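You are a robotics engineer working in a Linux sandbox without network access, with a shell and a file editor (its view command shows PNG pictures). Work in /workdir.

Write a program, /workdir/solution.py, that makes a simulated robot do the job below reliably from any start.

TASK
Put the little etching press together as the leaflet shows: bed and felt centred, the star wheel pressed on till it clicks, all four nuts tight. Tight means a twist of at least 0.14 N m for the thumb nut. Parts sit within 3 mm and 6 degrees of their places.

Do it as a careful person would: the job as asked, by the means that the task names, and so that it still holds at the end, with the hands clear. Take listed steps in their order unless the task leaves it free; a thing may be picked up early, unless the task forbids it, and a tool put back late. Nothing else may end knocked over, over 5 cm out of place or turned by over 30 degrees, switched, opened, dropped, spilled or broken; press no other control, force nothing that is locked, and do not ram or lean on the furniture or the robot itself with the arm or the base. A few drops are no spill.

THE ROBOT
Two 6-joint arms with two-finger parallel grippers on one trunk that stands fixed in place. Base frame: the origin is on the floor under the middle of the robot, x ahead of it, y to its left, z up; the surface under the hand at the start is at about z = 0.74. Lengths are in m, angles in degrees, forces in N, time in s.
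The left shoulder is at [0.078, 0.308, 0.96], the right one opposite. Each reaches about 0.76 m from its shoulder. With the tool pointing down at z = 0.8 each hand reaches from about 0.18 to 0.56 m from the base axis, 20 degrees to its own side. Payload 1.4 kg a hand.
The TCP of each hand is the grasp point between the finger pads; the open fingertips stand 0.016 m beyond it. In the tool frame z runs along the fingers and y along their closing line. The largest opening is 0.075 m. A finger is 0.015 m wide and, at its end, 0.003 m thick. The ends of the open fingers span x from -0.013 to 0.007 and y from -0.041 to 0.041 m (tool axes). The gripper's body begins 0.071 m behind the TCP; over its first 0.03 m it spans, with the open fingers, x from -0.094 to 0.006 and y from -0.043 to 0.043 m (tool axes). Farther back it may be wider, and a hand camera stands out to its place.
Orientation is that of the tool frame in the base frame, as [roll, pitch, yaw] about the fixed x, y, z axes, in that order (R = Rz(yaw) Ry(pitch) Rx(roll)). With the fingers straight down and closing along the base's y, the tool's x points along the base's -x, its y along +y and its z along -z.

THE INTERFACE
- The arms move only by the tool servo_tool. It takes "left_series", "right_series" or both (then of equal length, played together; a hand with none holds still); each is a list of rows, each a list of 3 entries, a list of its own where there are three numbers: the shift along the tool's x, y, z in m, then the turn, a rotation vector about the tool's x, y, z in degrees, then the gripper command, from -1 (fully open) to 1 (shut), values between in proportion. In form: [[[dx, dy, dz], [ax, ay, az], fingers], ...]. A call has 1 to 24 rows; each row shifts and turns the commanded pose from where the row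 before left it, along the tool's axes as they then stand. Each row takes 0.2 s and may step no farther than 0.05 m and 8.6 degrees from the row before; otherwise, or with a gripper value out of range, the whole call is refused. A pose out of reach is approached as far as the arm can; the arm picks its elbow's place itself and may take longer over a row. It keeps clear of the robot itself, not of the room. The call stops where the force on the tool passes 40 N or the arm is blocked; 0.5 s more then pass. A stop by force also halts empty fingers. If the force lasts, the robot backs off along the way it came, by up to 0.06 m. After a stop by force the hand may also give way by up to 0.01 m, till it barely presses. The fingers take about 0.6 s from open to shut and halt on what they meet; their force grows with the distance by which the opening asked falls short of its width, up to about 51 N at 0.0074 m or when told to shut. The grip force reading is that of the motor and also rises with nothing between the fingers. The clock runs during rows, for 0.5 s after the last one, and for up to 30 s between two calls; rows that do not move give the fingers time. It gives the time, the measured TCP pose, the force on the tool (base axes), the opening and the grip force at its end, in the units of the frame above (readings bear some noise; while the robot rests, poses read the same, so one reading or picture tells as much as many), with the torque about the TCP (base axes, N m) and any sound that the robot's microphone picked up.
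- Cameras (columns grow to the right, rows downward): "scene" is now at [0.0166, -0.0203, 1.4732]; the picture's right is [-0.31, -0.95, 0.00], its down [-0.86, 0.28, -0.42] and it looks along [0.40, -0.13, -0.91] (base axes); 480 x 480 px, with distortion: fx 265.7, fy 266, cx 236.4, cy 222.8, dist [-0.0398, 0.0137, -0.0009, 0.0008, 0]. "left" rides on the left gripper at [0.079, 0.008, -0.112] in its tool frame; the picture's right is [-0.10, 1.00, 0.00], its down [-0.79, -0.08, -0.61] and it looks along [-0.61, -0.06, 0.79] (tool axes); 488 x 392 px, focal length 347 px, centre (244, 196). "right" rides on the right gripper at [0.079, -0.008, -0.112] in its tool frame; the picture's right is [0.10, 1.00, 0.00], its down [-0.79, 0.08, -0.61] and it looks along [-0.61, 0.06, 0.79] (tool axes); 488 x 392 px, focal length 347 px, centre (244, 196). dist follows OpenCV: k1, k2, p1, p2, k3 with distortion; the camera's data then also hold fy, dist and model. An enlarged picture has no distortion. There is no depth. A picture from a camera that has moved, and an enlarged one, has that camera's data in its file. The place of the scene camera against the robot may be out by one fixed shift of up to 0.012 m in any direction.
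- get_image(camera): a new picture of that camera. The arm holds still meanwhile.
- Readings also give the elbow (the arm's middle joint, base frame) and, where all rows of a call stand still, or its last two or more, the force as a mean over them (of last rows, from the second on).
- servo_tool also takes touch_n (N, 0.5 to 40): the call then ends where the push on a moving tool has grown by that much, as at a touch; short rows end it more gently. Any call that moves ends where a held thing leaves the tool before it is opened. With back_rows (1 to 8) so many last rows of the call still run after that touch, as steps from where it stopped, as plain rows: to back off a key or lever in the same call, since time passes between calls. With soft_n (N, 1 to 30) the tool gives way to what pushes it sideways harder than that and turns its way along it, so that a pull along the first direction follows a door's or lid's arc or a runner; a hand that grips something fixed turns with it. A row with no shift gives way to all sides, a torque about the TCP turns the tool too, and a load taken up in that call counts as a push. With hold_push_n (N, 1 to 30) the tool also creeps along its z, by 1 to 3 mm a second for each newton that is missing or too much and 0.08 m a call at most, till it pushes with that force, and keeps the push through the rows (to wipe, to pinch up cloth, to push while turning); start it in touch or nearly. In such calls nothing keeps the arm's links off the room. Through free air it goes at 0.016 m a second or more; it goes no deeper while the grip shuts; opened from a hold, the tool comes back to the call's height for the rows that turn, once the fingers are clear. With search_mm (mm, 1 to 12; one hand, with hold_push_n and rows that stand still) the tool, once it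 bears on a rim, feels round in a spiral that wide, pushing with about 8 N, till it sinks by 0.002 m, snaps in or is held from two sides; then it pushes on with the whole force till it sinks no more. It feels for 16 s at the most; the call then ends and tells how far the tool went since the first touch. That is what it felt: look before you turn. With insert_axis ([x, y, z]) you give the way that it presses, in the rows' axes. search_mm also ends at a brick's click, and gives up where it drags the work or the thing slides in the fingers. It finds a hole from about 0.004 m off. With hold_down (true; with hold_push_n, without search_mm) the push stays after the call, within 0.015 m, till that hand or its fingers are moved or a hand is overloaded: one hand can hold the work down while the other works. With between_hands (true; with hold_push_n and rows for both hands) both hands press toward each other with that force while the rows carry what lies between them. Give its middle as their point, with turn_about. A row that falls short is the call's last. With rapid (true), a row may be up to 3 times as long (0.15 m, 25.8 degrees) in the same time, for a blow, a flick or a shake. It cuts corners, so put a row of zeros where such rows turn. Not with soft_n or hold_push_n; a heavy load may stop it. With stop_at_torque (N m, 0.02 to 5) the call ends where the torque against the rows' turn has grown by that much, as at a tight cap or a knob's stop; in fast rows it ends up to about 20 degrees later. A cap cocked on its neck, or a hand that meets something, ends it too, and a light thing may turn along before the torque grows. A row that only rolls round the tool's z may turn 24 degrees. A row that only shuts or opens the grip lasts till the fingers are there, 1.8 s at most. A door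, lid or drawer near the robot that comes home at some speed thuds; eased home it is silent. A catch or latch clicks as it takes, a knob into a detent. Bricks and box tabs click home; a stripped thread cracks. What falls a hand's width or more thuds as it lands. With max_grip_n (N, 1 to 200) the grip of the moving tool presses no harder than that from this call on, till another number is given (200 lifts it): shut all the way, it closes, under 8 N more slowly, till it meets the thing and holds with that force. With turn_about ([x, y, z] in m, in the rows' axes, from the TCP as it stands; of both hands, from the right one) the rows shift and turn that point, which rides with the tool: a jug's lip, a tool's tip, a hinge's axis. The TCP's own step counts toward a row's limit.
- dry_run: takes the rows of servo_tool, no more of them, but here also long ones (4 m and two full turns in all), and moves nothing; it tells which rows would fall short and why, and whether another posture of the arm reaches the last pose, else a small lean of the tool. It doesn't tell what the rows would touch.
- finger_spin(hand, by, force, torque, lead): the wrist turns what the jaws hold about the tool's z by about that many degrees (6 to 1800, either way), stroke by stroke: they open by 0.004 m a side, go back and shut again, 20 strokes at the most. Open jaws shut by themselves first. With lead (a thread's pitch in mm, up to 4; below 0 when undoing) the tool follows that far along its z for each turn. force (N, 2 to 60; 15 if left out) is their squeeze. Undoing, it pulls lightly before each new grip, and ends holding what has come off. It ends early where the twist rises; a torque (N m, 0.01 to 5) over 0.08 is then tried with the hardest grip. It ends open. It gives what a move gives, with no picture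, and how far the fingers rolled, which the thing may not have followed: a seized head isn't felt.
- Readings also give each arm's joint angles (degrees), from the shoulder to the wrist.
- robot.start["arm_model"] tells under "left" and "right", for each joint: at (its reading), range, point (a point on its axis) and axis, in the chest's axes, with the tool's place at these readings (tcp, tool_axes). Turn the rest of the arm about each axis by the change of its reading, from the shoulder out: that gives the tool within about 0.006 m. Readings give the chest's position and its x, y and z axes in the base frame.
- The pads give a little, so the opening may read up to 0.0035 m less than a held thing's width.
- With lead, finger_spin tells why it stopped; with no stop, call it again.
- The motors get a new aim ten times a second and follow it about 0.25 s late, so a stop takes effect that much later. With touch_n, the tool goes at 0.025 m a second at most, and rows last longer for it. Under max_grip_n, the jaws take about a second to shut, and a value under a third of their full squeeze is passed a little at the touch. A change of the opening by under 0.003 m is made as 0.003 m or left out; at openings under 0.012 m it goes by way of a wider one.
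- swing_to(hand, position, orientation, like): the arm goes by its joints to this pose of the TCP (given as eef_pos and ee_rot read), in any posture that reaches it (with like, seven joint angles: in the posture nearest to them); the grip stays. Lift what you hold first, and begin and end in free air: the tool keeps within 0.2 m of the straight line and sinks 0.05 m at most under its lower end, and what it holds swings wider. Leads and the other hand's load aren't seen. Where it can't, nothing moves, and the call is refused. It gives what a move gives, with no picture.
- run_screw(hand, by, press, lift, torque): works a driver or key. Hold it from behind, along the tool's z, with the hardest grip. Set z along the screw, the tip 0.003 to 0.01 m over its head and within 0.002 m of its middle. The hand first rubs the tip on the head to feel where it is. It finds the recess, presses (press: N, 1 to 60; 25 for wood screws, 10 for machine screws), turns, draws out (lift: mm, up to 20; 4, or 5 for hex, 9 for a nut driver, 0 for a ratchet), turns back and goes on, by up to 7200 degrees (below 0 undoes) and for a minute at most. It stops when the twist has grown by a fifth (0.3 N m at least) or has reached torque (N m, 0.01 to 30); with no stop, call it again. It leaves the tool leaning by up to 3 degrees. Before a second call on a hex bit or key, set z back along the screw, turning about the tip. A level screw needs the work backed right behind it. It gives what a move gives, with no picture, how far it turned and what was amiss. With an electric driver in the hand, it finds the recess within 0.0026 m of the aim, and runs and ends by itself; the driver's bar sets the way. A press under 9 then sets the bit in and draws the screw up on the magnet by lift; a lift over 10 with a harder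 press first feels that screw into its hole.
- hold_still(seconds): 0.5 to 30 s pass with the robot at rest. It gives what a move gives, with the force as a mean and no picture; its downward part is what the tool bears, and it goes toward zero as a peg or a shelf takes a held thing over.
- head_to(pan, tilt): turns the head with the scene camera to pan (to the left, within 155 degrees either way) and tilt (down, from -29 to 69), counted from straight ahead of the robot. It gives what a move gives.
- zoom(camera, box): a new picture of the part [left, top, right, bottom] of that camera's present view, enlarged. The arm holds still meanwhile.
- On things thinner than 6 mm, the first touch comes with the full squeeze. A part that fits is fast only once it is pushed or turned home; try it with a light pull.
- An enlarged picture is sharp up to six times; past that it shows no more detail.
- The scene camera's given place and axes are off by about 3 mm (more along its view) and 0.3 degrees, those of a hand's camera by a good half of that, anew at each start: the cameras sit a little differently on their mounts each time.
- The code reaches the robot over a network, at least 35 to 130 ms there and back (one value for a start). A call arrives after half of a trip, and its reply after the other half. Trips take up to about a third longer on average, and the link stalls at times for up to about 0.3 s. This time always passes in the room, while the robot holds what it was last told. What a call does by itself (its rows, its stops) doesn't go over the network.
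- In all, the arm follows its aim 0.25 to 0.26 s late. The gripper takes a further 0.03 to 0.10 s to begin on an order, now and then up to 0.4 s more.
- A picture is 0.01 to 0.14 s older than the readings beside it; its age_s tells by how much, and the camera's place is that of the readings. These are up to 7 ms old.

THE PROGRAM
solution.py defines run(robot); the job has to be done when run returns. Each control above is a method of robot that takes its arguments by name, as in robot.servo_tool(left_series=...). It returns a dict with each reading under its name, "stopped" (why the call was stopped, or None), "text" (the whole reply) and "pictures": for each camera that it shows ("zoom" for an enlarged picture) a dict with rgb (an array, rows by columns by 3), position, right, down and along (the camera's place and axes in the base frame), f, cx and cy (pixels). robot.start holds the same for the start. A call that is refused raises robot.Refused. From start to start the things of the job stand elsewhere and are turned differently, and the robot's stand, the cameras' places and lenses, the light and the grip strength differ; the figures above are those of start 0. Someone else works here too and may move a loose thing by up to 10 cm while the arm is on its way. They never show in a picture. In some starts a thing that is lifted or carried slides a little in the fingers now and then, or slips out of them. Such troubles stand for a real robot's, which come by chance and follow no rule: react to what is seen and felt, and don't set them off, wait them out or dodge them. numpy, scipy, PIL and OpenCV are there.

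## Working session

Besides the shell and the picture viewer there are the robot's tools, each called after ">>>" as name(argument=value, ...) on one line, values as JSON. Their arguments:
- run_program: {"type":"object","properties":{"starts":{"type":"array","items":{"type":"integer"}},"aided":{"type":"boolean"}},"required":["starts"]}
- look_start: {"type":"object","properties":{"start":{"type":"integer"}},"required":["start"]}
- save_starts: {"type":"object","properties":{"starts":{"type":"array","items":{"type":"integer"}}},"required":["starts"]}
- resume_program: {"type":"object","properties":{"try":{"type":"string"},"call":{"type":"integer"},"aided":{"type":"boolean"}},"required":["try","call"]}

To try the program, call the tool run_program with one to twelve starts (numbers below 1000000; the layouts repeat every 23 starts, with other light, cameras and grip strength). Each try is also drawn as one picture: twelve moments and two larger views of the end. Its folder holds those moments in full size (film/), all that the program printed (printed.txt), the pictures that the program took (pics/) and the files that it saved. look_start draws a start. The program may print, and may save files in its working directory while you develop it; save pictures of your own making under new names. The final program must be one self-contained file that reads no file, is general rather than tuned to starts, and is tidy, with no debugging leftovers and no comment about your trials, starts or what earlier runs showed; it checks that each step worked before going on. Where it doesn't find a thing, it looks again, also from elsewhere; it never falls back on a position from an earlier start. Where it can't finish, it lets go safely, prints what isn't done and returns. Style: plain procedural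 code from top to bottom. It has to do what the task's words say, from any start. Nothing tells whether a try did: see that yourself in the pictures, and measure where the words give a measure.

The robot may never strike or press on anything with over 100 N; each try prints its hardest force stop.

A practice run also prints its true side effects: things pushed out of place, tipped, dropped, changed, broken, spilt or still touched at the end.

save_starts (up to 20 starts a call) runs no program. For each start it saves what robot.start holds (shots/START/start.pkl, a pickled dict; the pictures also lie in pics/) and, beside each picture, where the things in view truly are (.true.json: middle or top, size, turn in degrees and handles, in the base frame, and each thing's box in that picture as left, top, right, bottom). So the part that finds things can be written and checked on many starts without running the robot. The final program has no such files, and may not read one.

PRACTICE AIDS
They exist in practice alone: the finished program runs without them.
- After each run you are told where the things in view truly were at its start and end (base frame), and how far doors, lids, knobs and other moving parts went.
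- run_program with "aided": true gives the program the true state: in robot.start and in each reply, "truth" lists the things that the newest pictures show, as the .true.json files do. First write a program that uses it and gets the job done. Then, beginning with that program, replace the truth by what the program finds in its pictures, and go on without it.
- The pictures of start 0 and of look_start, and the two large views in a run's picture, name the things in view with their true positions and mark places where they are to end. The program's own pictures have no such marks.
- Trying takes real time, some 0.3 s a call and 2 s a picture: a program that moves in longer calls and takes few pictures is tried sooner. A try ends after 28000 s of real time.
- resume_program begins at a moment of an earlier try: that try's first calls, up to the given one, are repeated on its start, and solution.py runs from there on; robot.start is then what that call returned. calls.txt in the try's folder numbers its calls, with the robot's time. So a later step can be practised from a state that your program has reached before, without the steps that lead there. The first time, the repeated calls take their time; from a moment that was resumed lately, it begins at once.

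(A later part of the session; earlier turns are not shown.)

```bash
cd /workdir; cat src/70*.py src/72*.py
```

```text
# ---------------------------------------------------------------- choosing grasps

# How far out from its seat a part first meets the press, and how far out it may be let go.
ENTRY = dict(cheek=139, guide=13, drive=85, bed=55, felt=45, top=40, block=19, bridge=18, nut=8, wheel=13)
DROPS = dict(drive=(0, 18, 22, 26, 30, 34, 38), top=(0, 3, 6), felt=(0, 2, 4), bed=(0, 2), block=(0, 3, 6), guide=(0, 3, 6), nut=(9,))
ROLLERS = ('guide', 'top', 'drive')
CAMERA_AND_WRIST = np.array([[90, 0, -128.], [-44, 0, -195]])
SKEWS = np.array([(0, 0), (8, 0), (-8, 0), (0, 8), (0, -8), (7, 7), (7, -7), (-7, 7), (-7, -7), (16, 0), (-16, 0)])


def sites(kind):
    """Where a part may be pinched, but for its symmetries: the middle, the closing line, the width and a cost."""
    if kind == 'base':
        return [([78, y * s, z], axis, width, 0) for s in SIGNS for z in (48, 56)
                for y, axis, width in ((35, Y, 9.8), (35, X, 17), (39, X, 17))]
    if kind == 'cheek':
        return [([22.75, 0, z], X, 32.5, 0) for z in (104, 98)] + [([18, 0, z], Y, 16, 2) for z in (100, 60)]
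    if kind in ROLLERS:
        return [([0, y, 0], X, 14 if kind == 'guide' else 30, abs(y) / 10)
                for y in dict(guide=(0, 8, 19), top=(0, 8), drive=(0, 8, -8))[kind]]
    if kind == 'wheel':
        return [([0, 0, z], unit([1, 1, 0]), 22, abs(z - 26) / 3) for z in (28, 26)]
    if kind in ('bed', 'felt'):
        half = SHAPES[kind].high
        return [([x, 0, 0], Y, 2 * half[1], x / 30) for x in (0, 50, 56, 62, 75, 88) if x < half[0] - 7]
    if kind == 'bridge':
        return [([x, 0, z], Y, 16, x / 8 + z / 2) for x in (0, 12) for z in (0, 2)] + [([0, y, 0], Z, 10, 1) for y in (0, 4)]
    if kind == 'block':
        return [([x, 0, z], Y, 23, x / 4 + abs(z - 6) / 6) for x in (0, 4) for z in (9, 5, 0)] + \
            [([0, y, z], X, 20, 2) for y in (0, 9) for z in (10, 5, 0)] + [([0, 0, 0], Z, 28, 1)]
    return [([0, 0, z], turn(Z, 15)[:3, 0], 23.2, abs(z - 2) / 3) for z in (2, 4)]


@functools.cache
def grasps(kind):
    """The poses of the tool in a part's frame with which it can be held, with their depths, widths and costs."""
    found = []
    for centre, axis, width, cost in sites(kind):
        a = across(axis)[0]
        around = frame(np.array(centre, float), a, axis, np.cross(a, axis)) @ turn(Y, np.arange(0, 360, 10))
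        around = np.concatenate([around, around @ turn(Z, 180)])
        around = around[around[:, 2, 2] < 0] if kind in ROLLERS else around
        for depth, shallowness in ((15, 6), (12, 1.2), (8, 0), (2, 0.2)):
            tools = around @ shift([0.4 * (16 - depth) - 1, 0, -depth])
            free = apart(gripper_shape(round(width + 6)), tools, SHAPES[kind], np.eye(4), 3) > 1.8
            found += [(tool, depth, width, cost + shallowness) for tool in tools[free]]
    return Record(**dict(zip(('poses', 'depths', 'widths', 'costs'), map(np.array, zip(*found)))))


def symmetries(kind, fine=False):
    """All turns of a part that leave it as it is; with fine, all after which it sits in its seat just as well."""
    if kind in ROLLERS:
        spins = turn(Y, np.arange(0, 360, 10))
        return spins if kind == 'drive' else np.concatenate([spins, turn(Z, 180) @ spins])
    if kind == 'nut' or kind == 'wheel' and fine:
        return turn(Z, np.arange(0, 360, 15 if fine else 30))
    return twins(kind, np.eye(4), None)


def way_out(kind):
    """The direction in which a part comes off the press, in the base's frame."""
    return -Y if kind == 'wheel' else Z


def reach_cost(arm, tools, moves=()):
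    """A cost for tool poses (infinite if they are out of reach) that also have to be reached after the moves."""
    lean = angle_between(tools[..., :3, 2], -Z)
    margin = np.zeros(lean.shape)
    near = lean < 80
    for move in [0 * Z, *moves]:
        if near.any():
            moved = shift(np.broadcast_to(move, lean.shape + (3,))[near]) @ tools[near]
            now = np.minimum(leeway(arm, moved), gap(TRUNK, apply(moved, CAMERA_AND_WRIST), 55.).min(-1) - 36)
            margin[near] = np.where(margin[near] > 0, np.minimum(margin[near], now), now)
            near = margin > 2
    return np.where(near, 0.03 * (16 - margin).clip(0) ** 2 + (lean / 35) ** 2, np.inf)


def room_cost(tools, widths, things, moves):
    """A cost for how near the open gripper comes to things at these poses and after the moves."""
    cost = np.zeros(len(tools))
    for width in np.unique(widths.round()):
        some = np.flatnonzero(widths.round() == width)
        shape = gripper_shape(int(min(width + 7, WIDEST)))
        room = clearance(shape, tools[some], things, 7)
        for move in moves:
            free = room > 1
            room[free] = np.minimum(room[free], clearance(shape, shift(move) @ tools[some[free]], things, 7))
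        cost[some] = np.where(room > 1, 0.25 * (7 - room) ** 2, np.inf)
    return cost


def fingertips(tools, widths):
    """The corners of the open fingers' ends."""
    return np.stack([spot(tools, [x, 0, 16]) + s * (np.asarray(widths)[..., None] / 2 + 5) * tools[..., :3, 1]
                     for x in (-5, 7) for s in SIGNS])


def ground_cost(tools, widths):
    """A cost for how near the fingertips come to the ground, and to where they have met something unseen."""
    tips = fingertips(tools, widths)
    room = (tips[..., 2] - ground(tips)).min(0)
    bumps = sum(3 * np.exp(-(norm(tips - bump) / 9) ** 2).sum(0) for bump in world.bumps)
    return np.where(room > 0.8, 0.25 * (7 - room).clip(0) ** 2 + bumps, np.inf)


def cheapest(costs, count):
    """The indices of so many of the least finite costs."""
    order = np.argsort(costs, axis=None, kind='stable')[:count]
    return order[np.isfinite(costs.flat[order])]


def picks(arm, part, T, costs, enough=12):
    """The best ways to take a part that lies at T, with these costs for its grasps; skewed ones if need be."""
    options, things, found = grasps(part.kind), obstacles(arm, [part]), []
    usable = np.flatnonzero(np.isfinite(costs))
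    pivots = shift(options.depths[usable, None] * Z)
    for skews in (SKEWS[:1], SKEWS[1:] if part.kind not in ROLLERS + ('base', 'cheek') else SKEWS[:0]):
        if not len(usable) or not len(skews) or found and min(pick.own for pick in found) < 9:
            break
        square = symmetries(part.kind)[:, None] @ options.poses[usable]
        holds = square @ pivots @ turn(np.c_[skews[:, 0], 0 * skews[:, 0], skews[:, 1]])[:, None, None] @ inverse(pivots)
        skew, _, which = np.indices(holds.shape[:3]).reshape(3, -1)
        holds, square = holds.reshape(-1, 4, 4), np.broadcast_to(square, holds.shape).reshape(-1, 4, 4)
        widths = options.widths[usable[which]] + norm(skews[skew]) / 2
        own = reach_cost(arm, T @ holds, [30 * Z]) + norm(skews[skew]) / 3
        rough = own + costs[usable[which]] + ground_cost(T @ holds, widths)
        count = len(found)
        for batch in np.array_split(cheapest(rough, 1200), 12):
            room = room_cost(T @ holds[batch], widths[batch], things, [15 * Z, 35 * Z])
            for i, extra in zip(batch, room):
                if extra < np.inf and apart(gripper_shape(round(widths[i] + 6)), shift(np.arange(0, 91, 6)[:, None] * Z)
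                                            @ T @ holds[i], part.shape, T, 3).min() > 0.8:
                    found.append(Record(cost=own[i] + costs[usable[which[i]]] + extra, own=own[i] + extra, arm=arm,
                                        index=usable[which[i]], hold=holds[i], square=square[i], span=widths[i],
                                        width=options.widths[usable[which[i]]]))
            if len(found) >= count + enough:
                break
    return sorted(found, key=lambda pick: pick.cost)


def entry_cost(kind, tools, widths, things, out):
    """The costs of the room that the gripper has on its way to these poses at a seat, and the heights to let go at."""
    costs, drops = np.full(len(tools), np.inf), np.zeros(len(tools))
    todo = np.arange(len(tools))
    for drop in DROPS.get(kind, [0]):
        moves = [(ENTRY[kind] + 15 - drop) * share * out for share in (0.3, 0.65, 1)]
        cost = room_cost(shift(drop * out) @ tools[todo], widths[todo], things, moves) + drop / 3
        better = cost < costs[todo]
        costs[todo[better]], drops[todo[better]] = cost[better], drop
        todo = todo[costs[todo] > drop / 3 + 2]
    return costs, drops


@functools.cache
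def ways(kind, number):
    """The poses of the tool in the base's frame that bring a part to a seat, with their grasps and costs."""
    B, options = shift((TABLE + FEET) * Z), grasps(kind)
    order = list(SEATS)
    things = [(SHAPES['base'], B), (make_shape([box(-400, 400, -400, 400, 0, BOARD + 6)], 400), shift(TABLE * Z))]
    things += [(SWEPT_WHEEL if other_kind == 'wheel' else SHAPES[other_kind], B @ seat)
               for other_kind in order[:order.index(kind) + 1] for i, seat in enumerate(SEATS[other_kind])
               if (other_kind, i) != (kind, number)]
    tools = (SEATS[kind][number] @ symmetries(kind, True))[:, None] @ options.poses
    steep = tools[..., 2, 2] < -dict(nut=0.76, wheel=0.4).get(kind, 0.55)
    tools, index = tools[steep], np.nonzero(steep)[1]
    costs = entry_cost(kind, B @ tools, options.widths[index], things, way_out(kind))[0]
    good = np.isfinite(costs)
    return Record(tools=tools[good], index=index[good], costs=costs[good])


def about_rod(tools, angle):
    """Poses of the tool at a nut, in the base's frame, turned clockwise about the nut's rod."""
    rods = shift(np.sign(spot(tools)) * [*RODS[0], 0])
    return rods @ turn(Z, -np.asarray(angle)) @ inverse(rods) @ tools


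def push_lead(arm, u, B):
    """By how many degrees for each newton the joints' aims have to lead, to push the wheel along its shaft."""
    hub, way = spot(B, spot(SEATS['wheel'][0])), B[..., :3, 1]
    torques = [(np.cross(hub - spot(T), way) * (T[..., :3, :3] @ axis)).sum(-1) for T, axis in zip(links(arm, u), JOINT_AXES)]
    return np.stack(torques, -1) / 1000 / STIFFNESS


def work_cost(arm, kind, B, tools, stroke=60):
    """A cost for reaching these poses of the tool at a seat, with the base at B, and for pushing or turning there."""
    out = (B[..., :3, :3] @ way_out(kind)) * (ENTRY[kind] + 12)
    if kind == 'nut':
        return sum(reach_cost(arm, B @ about_rod(tools, stroke * share), [out]) for share in (0, 0.5, 1))
    costs = reach_cost(arm, B @ tools, [out])
    near = np.isfinite(costs)
    if kind == 'wheel' and near.any():
        u = solve(arm, (B @ tools)[near])
        lead = 32 * push_lead(arm, u, np.broadcast_to(B, near.shape + (4, 4))[near])
        costs[near] += (norm(lead) / 12) ** 2 + (3 - leeway(arm, forward(arm, u + lead))).clip(0)
    return costs


def seat_costs(arm, kind, number, B):
    """For each grasp, the cost of taking a part to a seat with it."""
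    way, costs = ways(kind, number), np.full(len(grasps(kind).costs), np.inf)
    np.minimum.at(costs, way.index, way.costs + work_cost(arm, kind, B, way.tools))
    return costs + grasps(kind).costs + (brace_costs(other(arm), B).min() if kind == 'wheel' else 0)


def seat_plan(arm, part, number, hold, width):
    """The best turn in its seat for a part that is held so, and the height to let go at; or None."""
    B, seats = where(world.base), SEATS[part.kind][number] @ symmetries(part.kind, True)
    costs = work_cost(arm, part.kind, B, seats @ hold)
    near = cheapest(costs, 40)
    room, drops = entry_cost(part.kind, B @ seats[near] @ hold, np.full(len(near), width), obstacles(arm, [part]),
                             B[:3, :3] @ way_out(part.kind))
    for i in cheapest(costs[near] + room, 1):
        return Record(seat=seats[near[i]], drop=drops[i], cost=costs[near[i]] + room[i])


def direct_picks(part, number, T):
    """The ways to take a part from the pose T straight to a seat, the best first."""
    found = [pick for arm in world.arms for pick in picks(arm, part, T, seat_costs(arm, part.kind, number, where(world.base)))]
    return sorted(found, key=lambda pick: pick.cost)


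# With the fingers a little open, the second hand holds the press down by a cheek.
BRACE_OPENING = 22


@functools.cache
def braces():
    """The poses of the tool, in the base's frame, that hold the press down, and their costs."""
    y, lean, heading = np.array(list(itertools.product((-38, 38), (0, 10, 20, 30), (90, 270)))).T
    tools = shift(y[:, None] * Y + 124 * Z) @ turn(X, -lean) @ pointing(heading) @ shift([-1, 0, -16])
    return tools, lean / 15 + (y > 0)


def brace_costs(arm, B):
    tools, costs = braces()
    return (reach_cost(arm, B[..., None, :, :] @ tools, [40 * Z]) + costs).clip(max=25)


# ---------------------------------------------------------------- choosing where the base stands and where to put things down

def stands_safely(poses, margin):
    return inside_table(apply(poses, np.array([[x, y, 0] for x in (98, -98) for y in (46, -46)]))).min(-1) > margin


def base_room(poses, things, wheel):
    """The clearance of the base at these poses, with its wheel if asked, from the things."""
    room = np.full(len(poses), 20.0)
    for shape, T in things:
        room = np.minimum(room, apart(FOOTPRINTS[wheel], poses, shape, T, 20))
    return room


def stances():
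    """Poses for the base on the bare table: for each heading and side, the nearest that is safe and two behind it."""
    centre, fixed = spot(where(world.base)), [(body.shape, body.T) for body in world.boards + world.fixtures]
    found = []
    for yaw in range(0, 360, 15):
        for y in np.arange(-180, 181, 20) + centre[1].round(-1):
            row = shift([[x, y, TABLE + FEET] for x in range(260, 620, 6)]) @ turn(Z, yaw)
            found += list(row[stands_safely(row, 7)][:11:5])
    found = np.array(found)
    return found[base_room(found, fixed, False) > 8]


def stance_costs(kind, number, poses):
    """The cost of bringing a loose part of a kind to a seat, for each of these poses of the base."""
    options, way = grasps(kind), ways(kind, number)
    best = np.full(len(poses), np.inf)
    for arm in world.arms:
        lying_at = [where(part) for part in parts_of(kind) if part.found and not part.seated]
        takes = [reach_cost(arm, (T @ symmetries(kind))[:, None] @ options.poses, [30 * Z]).min(0) for T in lying_at]
        regrasp = dict(cheek=25, wheel=32, drive=16, top=14).get(kind, 8)
        costs = way.costs + (options.costs + np.mean(np.minimum(takes or [np.zeros(len(options.costs))], regrasp), axis=0))[way.index]
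        order = cheapest(costs, len(costs))
        some = order[np.unique((way.tools[order, :3, :3] * 3).round().reshape(-1, 9), axis=0, return_index=True)[1]]
        total = (costs[some] + work_cost(arm, kind, poses[:, None], way.tools[some])).min(1)
        best = np.minimum(best, total + (brace_costs(other(arm), poses).min(1) if kind == 'wheel' else 0))
    if list(SEATS).index(kind) >= list(SEATS).index('wheel'):
        best[base_room(poses, [(body.shape, body.T) for body in world.boards + world.fixtures], True) < 6] = np.inf
    return best.clip(max=200) + (45 - inside_table(spot(poses, spot(SEATS[kind][number]))).clip(max=45)) / 20


def mounted():
    return [part for part in world.parts if part.seated]


def open_seats(kind):
    return [number for number in range(len(SEATS[kind])) if number not in [part.number for part in parts_of(kind) if part.seated]]


@functools.cache
def handles():
    """The grasps on the posts of the bare base: their poses, widths, costs and corners (0 to 3)."""
    options, B = grasps('base'), shift((TABLE + FEET) * Z)
    steep = np.flatnonzero((options.poses[:, 2, 2] < -0.45) & (options.costs < 1))
    poses = (symmetries('base')[:, None] @ options.poses[steep]).reshape(-1, 4, 4)
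    widths, costs = np.tile(options.widths[steep], 2), np.tile(options.costs[steep], 2)
    costs = costs + room_cost(B @ poses, widths, [(SHAPES['base'], B)], [15 * Z, 35 * Z, 70 * Z])
    good = costs < 8
    return Record(poses=poses[good], widths=widths[good], costs=costs[good], corners=(poses[good, :2, 3] > 0) @ [2, 1])


def yaw_of(T):
    return np.arctan2(T[..., 1, 0], T[..., 0, 0]) / RAD


def carry_costs(poses):
    """For each two of these poses of the base, the cost of carrying it between them by two opposite posts."""
    options = handles()
    left, right = (reach_cost(arm, poses[:, None] @ options.poses, [25 * Z]) + options.costs for arm in world.arms)

    def at_both(costs):
        return np.array([np.maximum(costs, row).min(1, initial=np.inf) for row in costs])

    reach = np.min([at_both(left[:, options.corners == k]) + at_both(right[:, options.corners == 3 - k]) for k in range(4)], axis=0)
    turned = np.abs((yaw_of(poses)[:, None] - yaw_of(poses) + 180) % 360 - 180)
    return np.where(turned < 106, 14 + reach / 2 + turned / 40 + norm(spot(poses)[:, None] - spot(poses)) / 100, np.inf)


def job_costs(poses):
    """The cost of the whole job for each of these poses of the base."""
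    return sum(stance_costs(kind, number, poses) for kind in SEATS for number in range(len(SEATS[kind])))


def better_stances(places, costs):
    """Poses to carry the base to next, on its way to the best of the places; none if it may as well stay."""
    here = flat(where(world.base))[None]
    poses, costs = np.concatenate([here, places]), np.r_[job_costs(here), costs]
    hops = carry_costs(poses)
    hops[0], hops[:, 0] = hops[0].clip(max=45), np.inf
    to_go = (shortest_path(hops) + costs).min(1)
    better = cheapest(hops[0] + to_go, 12)
    return poses[better[to_go[better] < to_go[0]]] if to_go[0] < costs[0] else []


def free_places(part, shunned):
    """Poses in which a part can be put down on open, level ground, clear of the shunned shapes too."""
    things = [(body.shape, where(body)) for body in world.parts + world.fixtures if body is not part and body.found]
    things += shunned + world.racks
    spots = np.array(list(itertools.product(range(240, 600, 12), range(-620, 621, 12), [TABLE + BOARD + 3])), float)
    reach = np.min([norm((spots - SHOULDER * [1, side, 1])[:, :2]) for side in SIGNS], axis=0)
    spots = spots[(reach > 230) & (reach < 500) & (inside_table(spots) > 40)]
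    room = np.min([gap(shape, apply(inverse(T), spots), 90) for shape, T in things], axis=0)
    yaws = turn(Z, np.arange(0, 360, 30) if part.kind != 'nut' else [0])
    ways_to_lie = [(rest, yaws if rest[2, 2] ** 2 > 0.9 else turn(Z, np.arange(0, 360, 30))) for rest in rests(part.kind)]
    turns = np.concatenate([spins @ rest for rest, spins in ways_to_lie[:dict(nut=3, block=4, bridge=2).get(part.kind, 1)]])
    turns = turns @ shift(-(part.shape.low + part.shape.high) / 2)
    found, spacing = [], np.full(len(spots), np.inf)
    for i in np.argsort(-room.clip(max=70) - inside_table(spots).clip(max=70) / 3):
        if room[i] > 30 and spacing[i] > 40 and len(found) < 40:
            poses = grounded(part.shape, shift(spots[i]) @ turns)
            rim = apply(poses, part.shape.corners * 1.1 + 4 * np.sign(part.shape.corners))
            level = (np.ptp(ground(rim), axis=1) == 0) & (inside_table(rim).min(1) > 15)
            if level.any():
                poses = poses[level]
                found.append(poses[np.min([apart(part.shape, poses, shape, T, 20) for shape, T in things], axis=0) > 16])
                spacing = np.minimum(spacing, norm(spots - spots[i]))
    return np.concatenate(found + [np.zeros((0, 4, 4))])


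def lying_costs(arm, kind, places, index):
    """The costs of reaching the grasps with these indices on a part at each of the places."""
    options = grasps(kind)
    tools = places[:, None, None] @ symmetries(kind)[:, None] @ options.poses[index]
    return (reach_cost(arm, tools, [30 * Z]) + ground_cost(tools, options.widths[index])).min(1)


def onward_costs(part, places, B):
    """The cost of getting a part from each of the places to a seat, with the base at B."""
    best = 40 + angle_between(places[:, :3, 2], Z) / 5 * (part.kind not in ROLLERS)
    for arm in world.arms:
        costs = np.min([seat_costs(arm, part.kind, number, B) for number in open_seats(part.kind)], axis=0)
        index = cheapest(costs, 25)
        if len(index):
            best = np.minimum(best, (costs[index] + lying_costs(arm, part.kind, places, index)).min(1))
    return best


def place_plan(arm, part, hold, width, places, onward):
    """The best of the places to put down a part that is held so (with a cost); or None."""
    poses = (places[:, None] @ symmetries(part.kind)).reshape(-1, 4, 4)
    costs = np.repeat(onward, len(poses) // len(places)) + reach_cost(arm, poses @ hold, [30 * Z])
    near = cheapest(costs + ground_cost(poses @ hold, width), 60)
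    total = costs[near] + room_cost(poses[near] @ hold, np.full(len(near), width), obstacles(arm, [part]), [30 * Z])
    for i in cheapest(total, 1):
        return Record(T=poses[near[i]], cost=total[i])


def detour_picks(part, places, onward):
    """The ways to take a part to one of the places, the best first."""
    options, found = grasps(part.kind), []
    for arm in world.arms:
        near = reach_cost(arm, (where(part) @ symmetries(part.kind))[:, None] @ options.poses).min(0)
        index = cheapest(np.minimum(near, 30) + options.costs, 4000 // len(symmetries(part.kind)))
        costs = np.full(len(options.costs), np.inf)
        for some in np.array_split(cheapest(onward + np.arange(len(onward)) % 7 / 7, 150), 10):
            totals = onward[some, None] + lying_costs(arm, part.kind, places[some], index)
            costs[index] = np.minimum(costs[index], totals.min(0, initial=np.inf))
        found += picks(arm, part, where(part), costs + options.costs)
    return sorted(found, key=lambda pick: pick.cost)
```

```bash
cd /workdir; cat src/75*.py src/85*.py
```

```text
# ---------------------------------------------------------------- taking and letting go

SQUEEZE = dict(felt=6, nut=25)


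def lifted(T, height):
    return shift(height * Z) @ T


def use(arm):
    """Get the other arm out of the way."""
    if not other(arm).load:
        park(other(arm))


def hover_above(arm, tool, opening):
    """The lowest pose over a pose of the tool in which it, and what it holds, keeps well clear of everything."""
    poses, things = lifted(tool, np.arange(20, 176, 5)[:, None]), obstacles(arm)
    room = clearance(gripper_shape(round(opening)), poses, things, 12)
    if arm.load:
        room = np.minimum(room, clearance(arm.load.shape, poses @ arm.load.T, things, 12))
    return poses[np.where(leeway(arm, poses) > 1, room, -99).argmax()]


def opening_for(arm, tool, width):
    """How wide to open at a pose of the tool, so as to be about as far from the part as from what is next to it."""
    openings = np.minimum(width + np.array([6, 8, 11, 14, 18]), WIDEST).round().astype(int)
    things = obstacles(arm)
    rooms = [min(apart(gripper_shape(w), tool[None], shape, T, 9)[0] for shape, T in things) for w in openings]
    return openings[np.argmax(rooms)]


def note_bump(pick):
    """Remember where the fingertips were when a grasp failed."""
    world.bumps += list(fingertips(pick.arm.tool, pick.span).reshape(2, 2, 3).mean(0))


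def reach_for(part, pick):
    """Bring the open fingers round a part; False if it is not where it was expected."""
    arm, planned = pick.arm, where(part)

    def target():
        return (where(part) if part is world.base else nearest_twin(part.kind, where(part), planned)) @ pick.hold

    use(arm)
    opening = opening_for(arm, target(), pick.span)
    set_fingers(arm, opening)
    travel(arm, hover_above(arm, target(), opening))
    if part is not world.base:
        loosen(part, six((2, 1), (1, 2)))
    if not look(arm.camera, [part]):
        part.found = False
        return False
    if not alike(part.kind, where(part), planned, 14, 12) or leeway(arm, target()) < 0:
        return False
    poses = shift(np.arange(8, spot(arm.tool)[2] - spot(target())[2] + 9, 2.)[:, None] * Z) @ target()
    room = clearance(gripper_shape(round(pick.width - 4)), poses, [(part.shape, where(part))], 5)
    over = 8 + 2 * (np.flatnonzero(room < 4).max(initial=-1) + 1)
    run_up = plan_run_up(arm, target(), Z)
    slide(arm, lifted(target(), over + 14))
    arrive(arm, lifted(target(), over + 4), run_up)
    look(arm.camera, [part])
    for _ in range(3):
        if arrive(arm, lifted(target(), over - 2), run_up) < 1:
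            break
    blocked = slide(arm, target(), 3, touch_n=4)
    if blocked and spot(arm.tool)[2] - spot(target())[2] > 3:
        note_bump(pick)
        slide(arm, lifted(arm.tool, over))
        loosen(part, six((3, 1), (2, 5)))
        return False
    if not blocked:
        steer(arm, target(), 1.8, 1)
    pick.closing = (target() @ inverse(pick.hold) @ pick.square)[:3, 1]
    pick.middle = spot(target() @ inverse(pick.hold) @ pick.square, PINCH)
    return True


def grip(part, pick):
    """Take hold of a part; False if that did not work."""
    arm = pick.arm
    if not reach_for(part, pick):
        return False
    opening = arm.opening
    set_fingers(arm, 0, max_grip_n=SQUEEZE.get(part.kind, 200))
    if not -7 < arm.opening - pick.width < 3:
        note_bump(pick)
        set_fingers(arm, opening)
        slide(arm, hover_above(arm, arm.tool, opening))
        loosen(part, six((5, 1), (3, 10)))
        return False
    attach(part, arm)
    arm.load, arm.width, arm.gripped = part, pick.width, arm.opening
    if part is not world.base:
        middle = spot(inverse(arm.tool), pick.middle)
        part.T = shift(middle * [1, 0, 1]) @ turn(swing(arm.tool[:3, :3].T @ pick.closing, Y)) @ shift(-middle) @ part.T
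    loosen(part, np.array([0.8, 1.2, 0.8, 2, 2, 2]))
    return True


def let_go(arm, onto, spare=8):
    """Open the fingers a little; the part stays on the base or (None) in the room."""
    part, arm.load = arm.load, None
    attach(part, onto)
    loosen(part, six(1.5, 2))
    set_fingers(arm, min(arm.width + spare, WIDEST))


def withdraw(arm):
    """Take a hand up until it is well clear; empty fingers first go back along themselves where that is freer."""
    steps = np.arange(3, 31, 3)[:, None]
    up, back = (room_along(arm, solve(arm, shift(steps * way) @ arm.tool), 3, False).min() for way in (Z, -arm.tool[:3, 2]))
    if back > up + 1 and not arm.load:
        slide(arm, arm.tool @ shift(-25 * Z), 8)
    slide(arm, hover_above(arm, lifted(arm.tool, 10), arm.opening), 6 if arm.load else 8)


def take(part, pick):
    """Grip a part, lift it and see how it sits in the fingers; False if that did not work."""
    if not grip(part, pick):
        return False
    withdraw(pick.arm)
    unsettle(pick.arm)
    look(pick.arm.camera, [part])
    return True


def put_down(arm, T):
    """Set the load down on the table or a board, at about the pose T."""
    part = arm.load
    travel(arm, lifted(T, 25) @ inverse(part.T))
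    look(arm.camera, [part])
    T = nearest_twin(part.kind, T, where(part))
    slide(arm, lifted(T, 8) @ inverse(part.T))
    slide(arm, lifted(arm.tool, -18), 3, touch_n=3)
    let_go(arm, None)
    withdraw(arm)
    restart(part, lying(part.kind, where(part))[0], six((4, 2), (2, 6)))
    part.found = bool(look(arm.camera, [part]))


def shunned_by_base():
    """The room round the base, as shapes and poses, in which nothing is to be put down."""
    return [(make_shape([box(-135, 135, -125, 85, 0, 150)], 50), where(world.base))]


def set_aside(part, shunned, B):
    """Try to move a loose part to a free place from which it can best be taken to the base at B; False if there is no way."""
    places = free_places(part, shunned)
    onward = onward_costs(part, places, B)
    for pick in detour_picks(part, places, onward)[:8]:
        if place_plan(pick.arm, part, pick.square, pick.width, places, onward):
            if take(part, pick):
                put_away(pick.arm, places, onward)
            return True
    return False


def put_away(arm, places, onward):
    plan = place_plan(arm, arm.load, inverse(arm.load.T), arm.width, places, onward)
    if not plan:
        raise Trouble(f'no place for the {arm.load.kind}')
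    put_down(arm, plan.T)


def stow(arm):
    """Put the load down where it can best be taken up again."""
    places = free_places(arm.load, shunned_by_base())
    put_away(arm, places, onward_costs(arm.load, places, where(world.base)))


def loose_parts():
    return [part for part in world.parts[1:] if part.found and part.on is None]


def take_costs(part, places):
    """The cost of reaching a part at each of the places, whatever lies around it."""
    index = np.arange(len(grasps(part.kind).costs))
    return np.min([lying_costs(arm, part.kind, places, index).min(1) for arm in world.arms], axis=0)


def hooks(part):
    """Ways to swing an end of a long, flat part nearer with the shut fingers behind it, in the part's frame."""
    T, half, found = where(part), part.shape.high, []
    up = np.sign(T[2, 2])
    depth = min(6.5, spot(T)[2] + half[2] - ground(spot(T)[None])[0] - 1.5)
    others = [(neighbour.shape, where(neighbour)) for neighbour in world.parts if neighbour.found and neighbour is not part]
    for end, side, angle in itertools.product(SIGNS, SIGNS, (15, 25, 35, 45)):
        pivot = shift(-0.55 * end * half[0] * X)
        swings = pivot @ turn(Z, -end * side * np.linspace(0, angle, angle // 2)) @ inverse(pivot)
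        after = T @ swings[-1:]
        nearer = spot(T)[0] - spot(after[0])[0]
        cost = min(onward_costs(part, after, where(world.base))[0], 20 + take_costs(part, after)[0]) + angle / 8 - nearer / 20
        cost += sum((4 - apart(part.shape, T @ swings, shape, A, 4)).max() / 2 for shape, A in others)
        for arm, lean in itertools.product(world.arms, range(10, 51, 10)):
            tip = [end * (half[0] - 14), side * (half[1] + 2.5 + depth * np.tan(lean * RAD)), up * (half[2] - depth)]
            tools = swings @ shift(tip) @ turn(X, 90 - 90 * up) @ pointing(90 * side * up, lean) @ shift([-7, 0, -16])
            reach = reach_cost(arm, T @ tools, [25 * Z]).max()
            if nearer > 0 and reach < np.inf and clearance(gripper_shape(0), T @ tools[::2], obstacles(arm, [part])).min() > 1:
                found.append(Record(arm=arm, tools=tools, swing=swings[-1], cost=cost + reach + lean / 20))
    return found


def draw_nearer(part):
    """Try to swing a flat part that is out of reach toward the robot; False if there is no way."""
    far = part.kind in RAISED and take_costs(part, where(part)[None])[0] > 4
    hook = min(hooks(part) if far else [], key=lambda hook: hook.cost, default=None)
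    if hook is None:
        return False
    arm, planned = hook.arm, where(part)
    use(arm)
    set_fingers(arm, 0, max_grip_n=15)
    travel(arm, lifted(planned @ hook.tools[0], 25))
    for height in (14, 8):
        loosen(part, six((2, 1), (1, 2)))
        part.found = bool(look(arm.camera, [part]))
        if not part.found or not alike(part.kind, where(part), planned, 14, 12):
            return True
        T = nearest_twin(part.kind, where(part), planned)
        steer(arm, lifted(T @ hook.tools[0], height))
    slide(arm, T @ hook.tools[0], 3, touch_n=3)
    follow(arm, T @ hook.tools[1:], touch_n=10)
    withdraw(arm)
    restart(part, T @ hook.swing, six(10, 10))
    part.found = False
    return True


def get_at(part, shunned, B):
    """Set a part aside; if it cannot be taken, first draw it nearer or take away what lies next to it."""
    def distance(neighbour):
        return apart(neighbour.shape, where(neighbour)[None], part.shape, where(part), 70)[0]

    if set_aside(part, shunned, B) or draw_nearer(part):
        return
    around = (make_shape([rod(-60 * Z, 60 * Z, part.shape.radius + 60)], 50), shift(spot(where(part))))
    for neighbour in sorted(loose_parts(), key=distance):
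        if neighbour is not part and distance(neighbour) < 70 and set_aside(neighbour, shunned + [around], B):
            return
    part.found = False
    raise Trouble(f'no way to take the {part.kind}')


# ---------------------------------------------------------------- bringing parts to their seats

def seat_miss(part, seat):
    """The step from where a part is to its seat, in the base's axes."""
    T = inverse(where(world.base)) @ where(part)
    miss = between(nearest_twin(part.kind, T, seat), seat)
    if part.kind in ROLLERS + ('nut', 'wheel'):
        miss[5 if part.kind == 'nut' else 4] = 0
    return miss


def height_over(part, seat):
    return -seat_miss(part, seat)[:3] @ way_out(part.kind)


def off_line(part, seat):
    """How far a part is to the side of the line along which it goes to its seat."""
    return norm(np.cross(seat_miss(part, seat)[:3], way_out(part.kind)))


def over_seat(arm, seat, height):
    """The pose of the tool that holds its load so far out from a seat."""
    return where(world.base) @ shift(height * way_out(arm.load.kind)) @ seat @ inverse(arm.load.T)


def measure(part, seat, cameras):
    """Look at a part, its seat and the press around that; say whether the part was seen."""
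    points = np.concatenate([apply(T, part.shape.corners) for T in (where(part), where(world.base) @ seat)])
    near = [other_part for other_part in mounted() if other_part is not part and other_part.kind in ('cheek', 'drive', 'bridge')]
    return any([part in look(camera, [world.base] + near + [part], points, 25) for camera in cameras])


def best_view(arm, part):
    """A free pose of the tool from which its camera sees most of a part."""
    points, views = apply(where(part), part.shape.probes), []
    for aside, pitch in itertools.product((0, -45, 45), (-20, 5, 30)):
        try:
            tool = vantage(arm, points.mean(0), 200 + part.shape.radius, aside, pitch)
        except Trouble:
            continue
        seen = in_sight(points, spot(tool @ arm.camera.T), [(shape, T, 0.5) for shape, T in obstacles(arm, [part])])
        views.append((seen.mean() - norm(spot(tool) - points.mean(0)) / 2000, tool))
    return max(views, key=lambda view: view[0])[1] if views else None


def second_look(arm, part, seat):
    """Have an empty hand look at a part and its seat from the side; say whether the part was seen."""
    tool = best_view(arm, part)
    if tool is None:
        return False
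    travel(arm, tool)
    seen = measure(part, seat, [arm.camera])
    park(arm)
    return seen


def line_up(arm, seat, run_up, aside):
    """Bring the load, by sight, to just outside the press on its line to a seat, or so far aside of that."""
    part, height = arm.load, ENTRY[arm.load.kind] + 3.5
    if not run_up.count:
        arrive(arm, over_seat(arm, seat, height + 6), run_up)
        measure(part, seat, [arm.camera, world.scene])
    for attempt in range(5):
        arrive(arm, over_seat(arm, aside @ seat, height), run_up)
        if not attempt:
            measure(part, seat, [arm.camera, world.scene])
        if off_line(part, aside @ seat) < 0.6 + 0.15 * attempt and abs(height_over(part, seat) - height) < 2.5:
            return


def push_in(arm, push, **options):
    """Push the load toward its seat with a force."""
    axis = arm.tool[:3, :3].T @ where(world.base)[:3, :3] @ -way_out(arm.load.kind)
    return servo([(arm, [arm.aim] * 10)], hold_push_n=push, insert_axis=axis.tolist(), **options)


def after_contact(arm, seat):
    """See how far out from its seat the load is, now that it may have been pushed about."""
    unsettle(arm)
    loosen(arm.load, six(0.3, 0.5))
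    measure(arm.load, seat, [arm.camera, world.scene])
    return height_over(arm.load, seat)


def lower(arm, plan, aside, searching):
    """Move the load on until it is near enough to its seat to be let go; False if it gets stuck."""
    entry, last = ENTRY[arm.load.kind], plan.drop or -2.5
    inside = max(entry - 13, last)
    stopped = slide(arm, over_seat(arm, aside @ plan.seat, inside), 1.6, touch_n=4)
    if not stopped and inside > last:
        stopped = slide(arm, over_seat(arm, plan.seat, last), 5, touch_n=12)
    reached = np.inf
    while (height := after_contact(arm, plan.seat)) > plan.drop + (2 if stopped else 3.5):
        if height > reached - 2:
            return False
        reached = height
        if stopped and height > entry - 5:
            if not searching:
                return False
            push_in(arm, 8, search_mm=7)
        stopped = slide(arm, over_seat(arm, plan.seat, last), 3, touch_n=6 if height > inside + 2 else 12)
    return True


def insert(arm, plan):
    """Bring the load into its seat."""
    part, entry, out = arm.load, ENTRY[arm.load.kind], way_out(arm.load.kind)
    travel(arm, over_seat(arm, plan.seat, entry + 18))
    measure(part, plan.seat, [arm.camera])
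    run_up = plan_run_up(arm, arm.tool, where(world.base)[:3, :3] @ out)
    asides = np.r_[np.zeros((3, 3)), circle(0 * Z, out, 1.3, 5)[0][[0, 2, 4, 1, 3]], np.zeros((2, 3))]
    for attempt, aside in enumerate(shift(asides)):
        if attempt in (2, 8):
            second_look(other(arm), part, plan.seat)
        line_up(arm, plan.seat, run_up, aside)
        if lower(arm, plan, aside, attempt > (0 if part.kind == 'wheel' else 7)):
            return
        slide(arm, over_seat(arm, plan.seat, entry + 10), 5)
        unsettle(arm)
        run_up.count = 0
    raise Trouble(f'the {part.kind} does not go in')


def sits(part, number):
    """Whether a part is in a seat; a nut or the wheel may still have some way to go on its rod."""
    seat = SEATS[part.kind][number]
    miss, height = seat_miss(part, seat), height_over(part, seat)
    deep = abs(height) < 2.5 or 0 < height < dict(nut=12, wheel=7).get(part.kind, 0)
    return deep and off_line(part, seat) < 2.2 and norm(miss[3:]) < dict(bridge=9, nut=9, wheel=6).get(part.kind, 4)


def release(arm, plan, number):
    """Let go of a part at its seat and check that it sits there."""
    part = arm.load
    let_go(arm, world.base)
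    withdraw(arm)
    if part.kind == 'nut':
        plan.seat = shift(height_over(part, plan.seat) * Z) @ plan.seat
    restart(part, where(world.base) @ plan.seat, six(1.5, 2), world.base)
    part.found = measure(part, plan.seat, [arm.camera, world.scene])
    if not part.found or not sits(part, number):
        part.found = second_look(arm, part, plan.seat)
    if not part.found or not sits(part, number):
        attach(part, None)
        raise Trouble(f'the {part.kind} does not sit right')
    part.seated, part.number = True, number


def fetch(loose, number):
    """Take one of some loose parts such that it can go to a seat; return the arm and the plan, or None for now."""
    options = [(pick, part) for part in loose for pick in direct_picks(part, number, where(part))[:4]]
    for pick, part in sorted(options, key=lambda option: option[0].cost):
        if seat_plan(pick.arm, part, number, pick.square, pick.width):
            if not take(part, pick):
                return None
            plan = seat_plan(pick.arm, part, number, inverse(part.T), pick.width)
            return (pick.arm, plan) if plan else stow(pick.arm)
    get_at(loose[0], shunned_by_base(), where(world.base))


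def advance(kind):
    """Do the next thing that brings a part of a kind nearer to its seat."""
    find_missing()
    loose = [part for part in loose_parts() if part.kind == kind]
    if not loose:
        for part in parts_of(kind):
            part.sought = False
        raise Trouble(f'a {kind} is not to be found')
    for part, number in itertools.product(loose, open_seats(kind)):
        if sits(part, number):
            attach(part, world.base)
            part.seated, part.number = True, number
            return
    strays = blockers(where(world.base)[None], kind == 'wheel')
    if strays and strays[0].kind != kind:
        return get_at(strays[0], shunned_by_base(), where(world.base))
    number = open_seats(kind)[0]
    fetched = fetch(strays[:1] or loose, number)
    if fetched:
        arm, plan = fetched
        insert(arm, plan)
        if kind == 'wheel':
            press_home(arm, plan.seat)
        if kind == 'nut':
            start_thread(arm)
        release(arm, plan, number)
```

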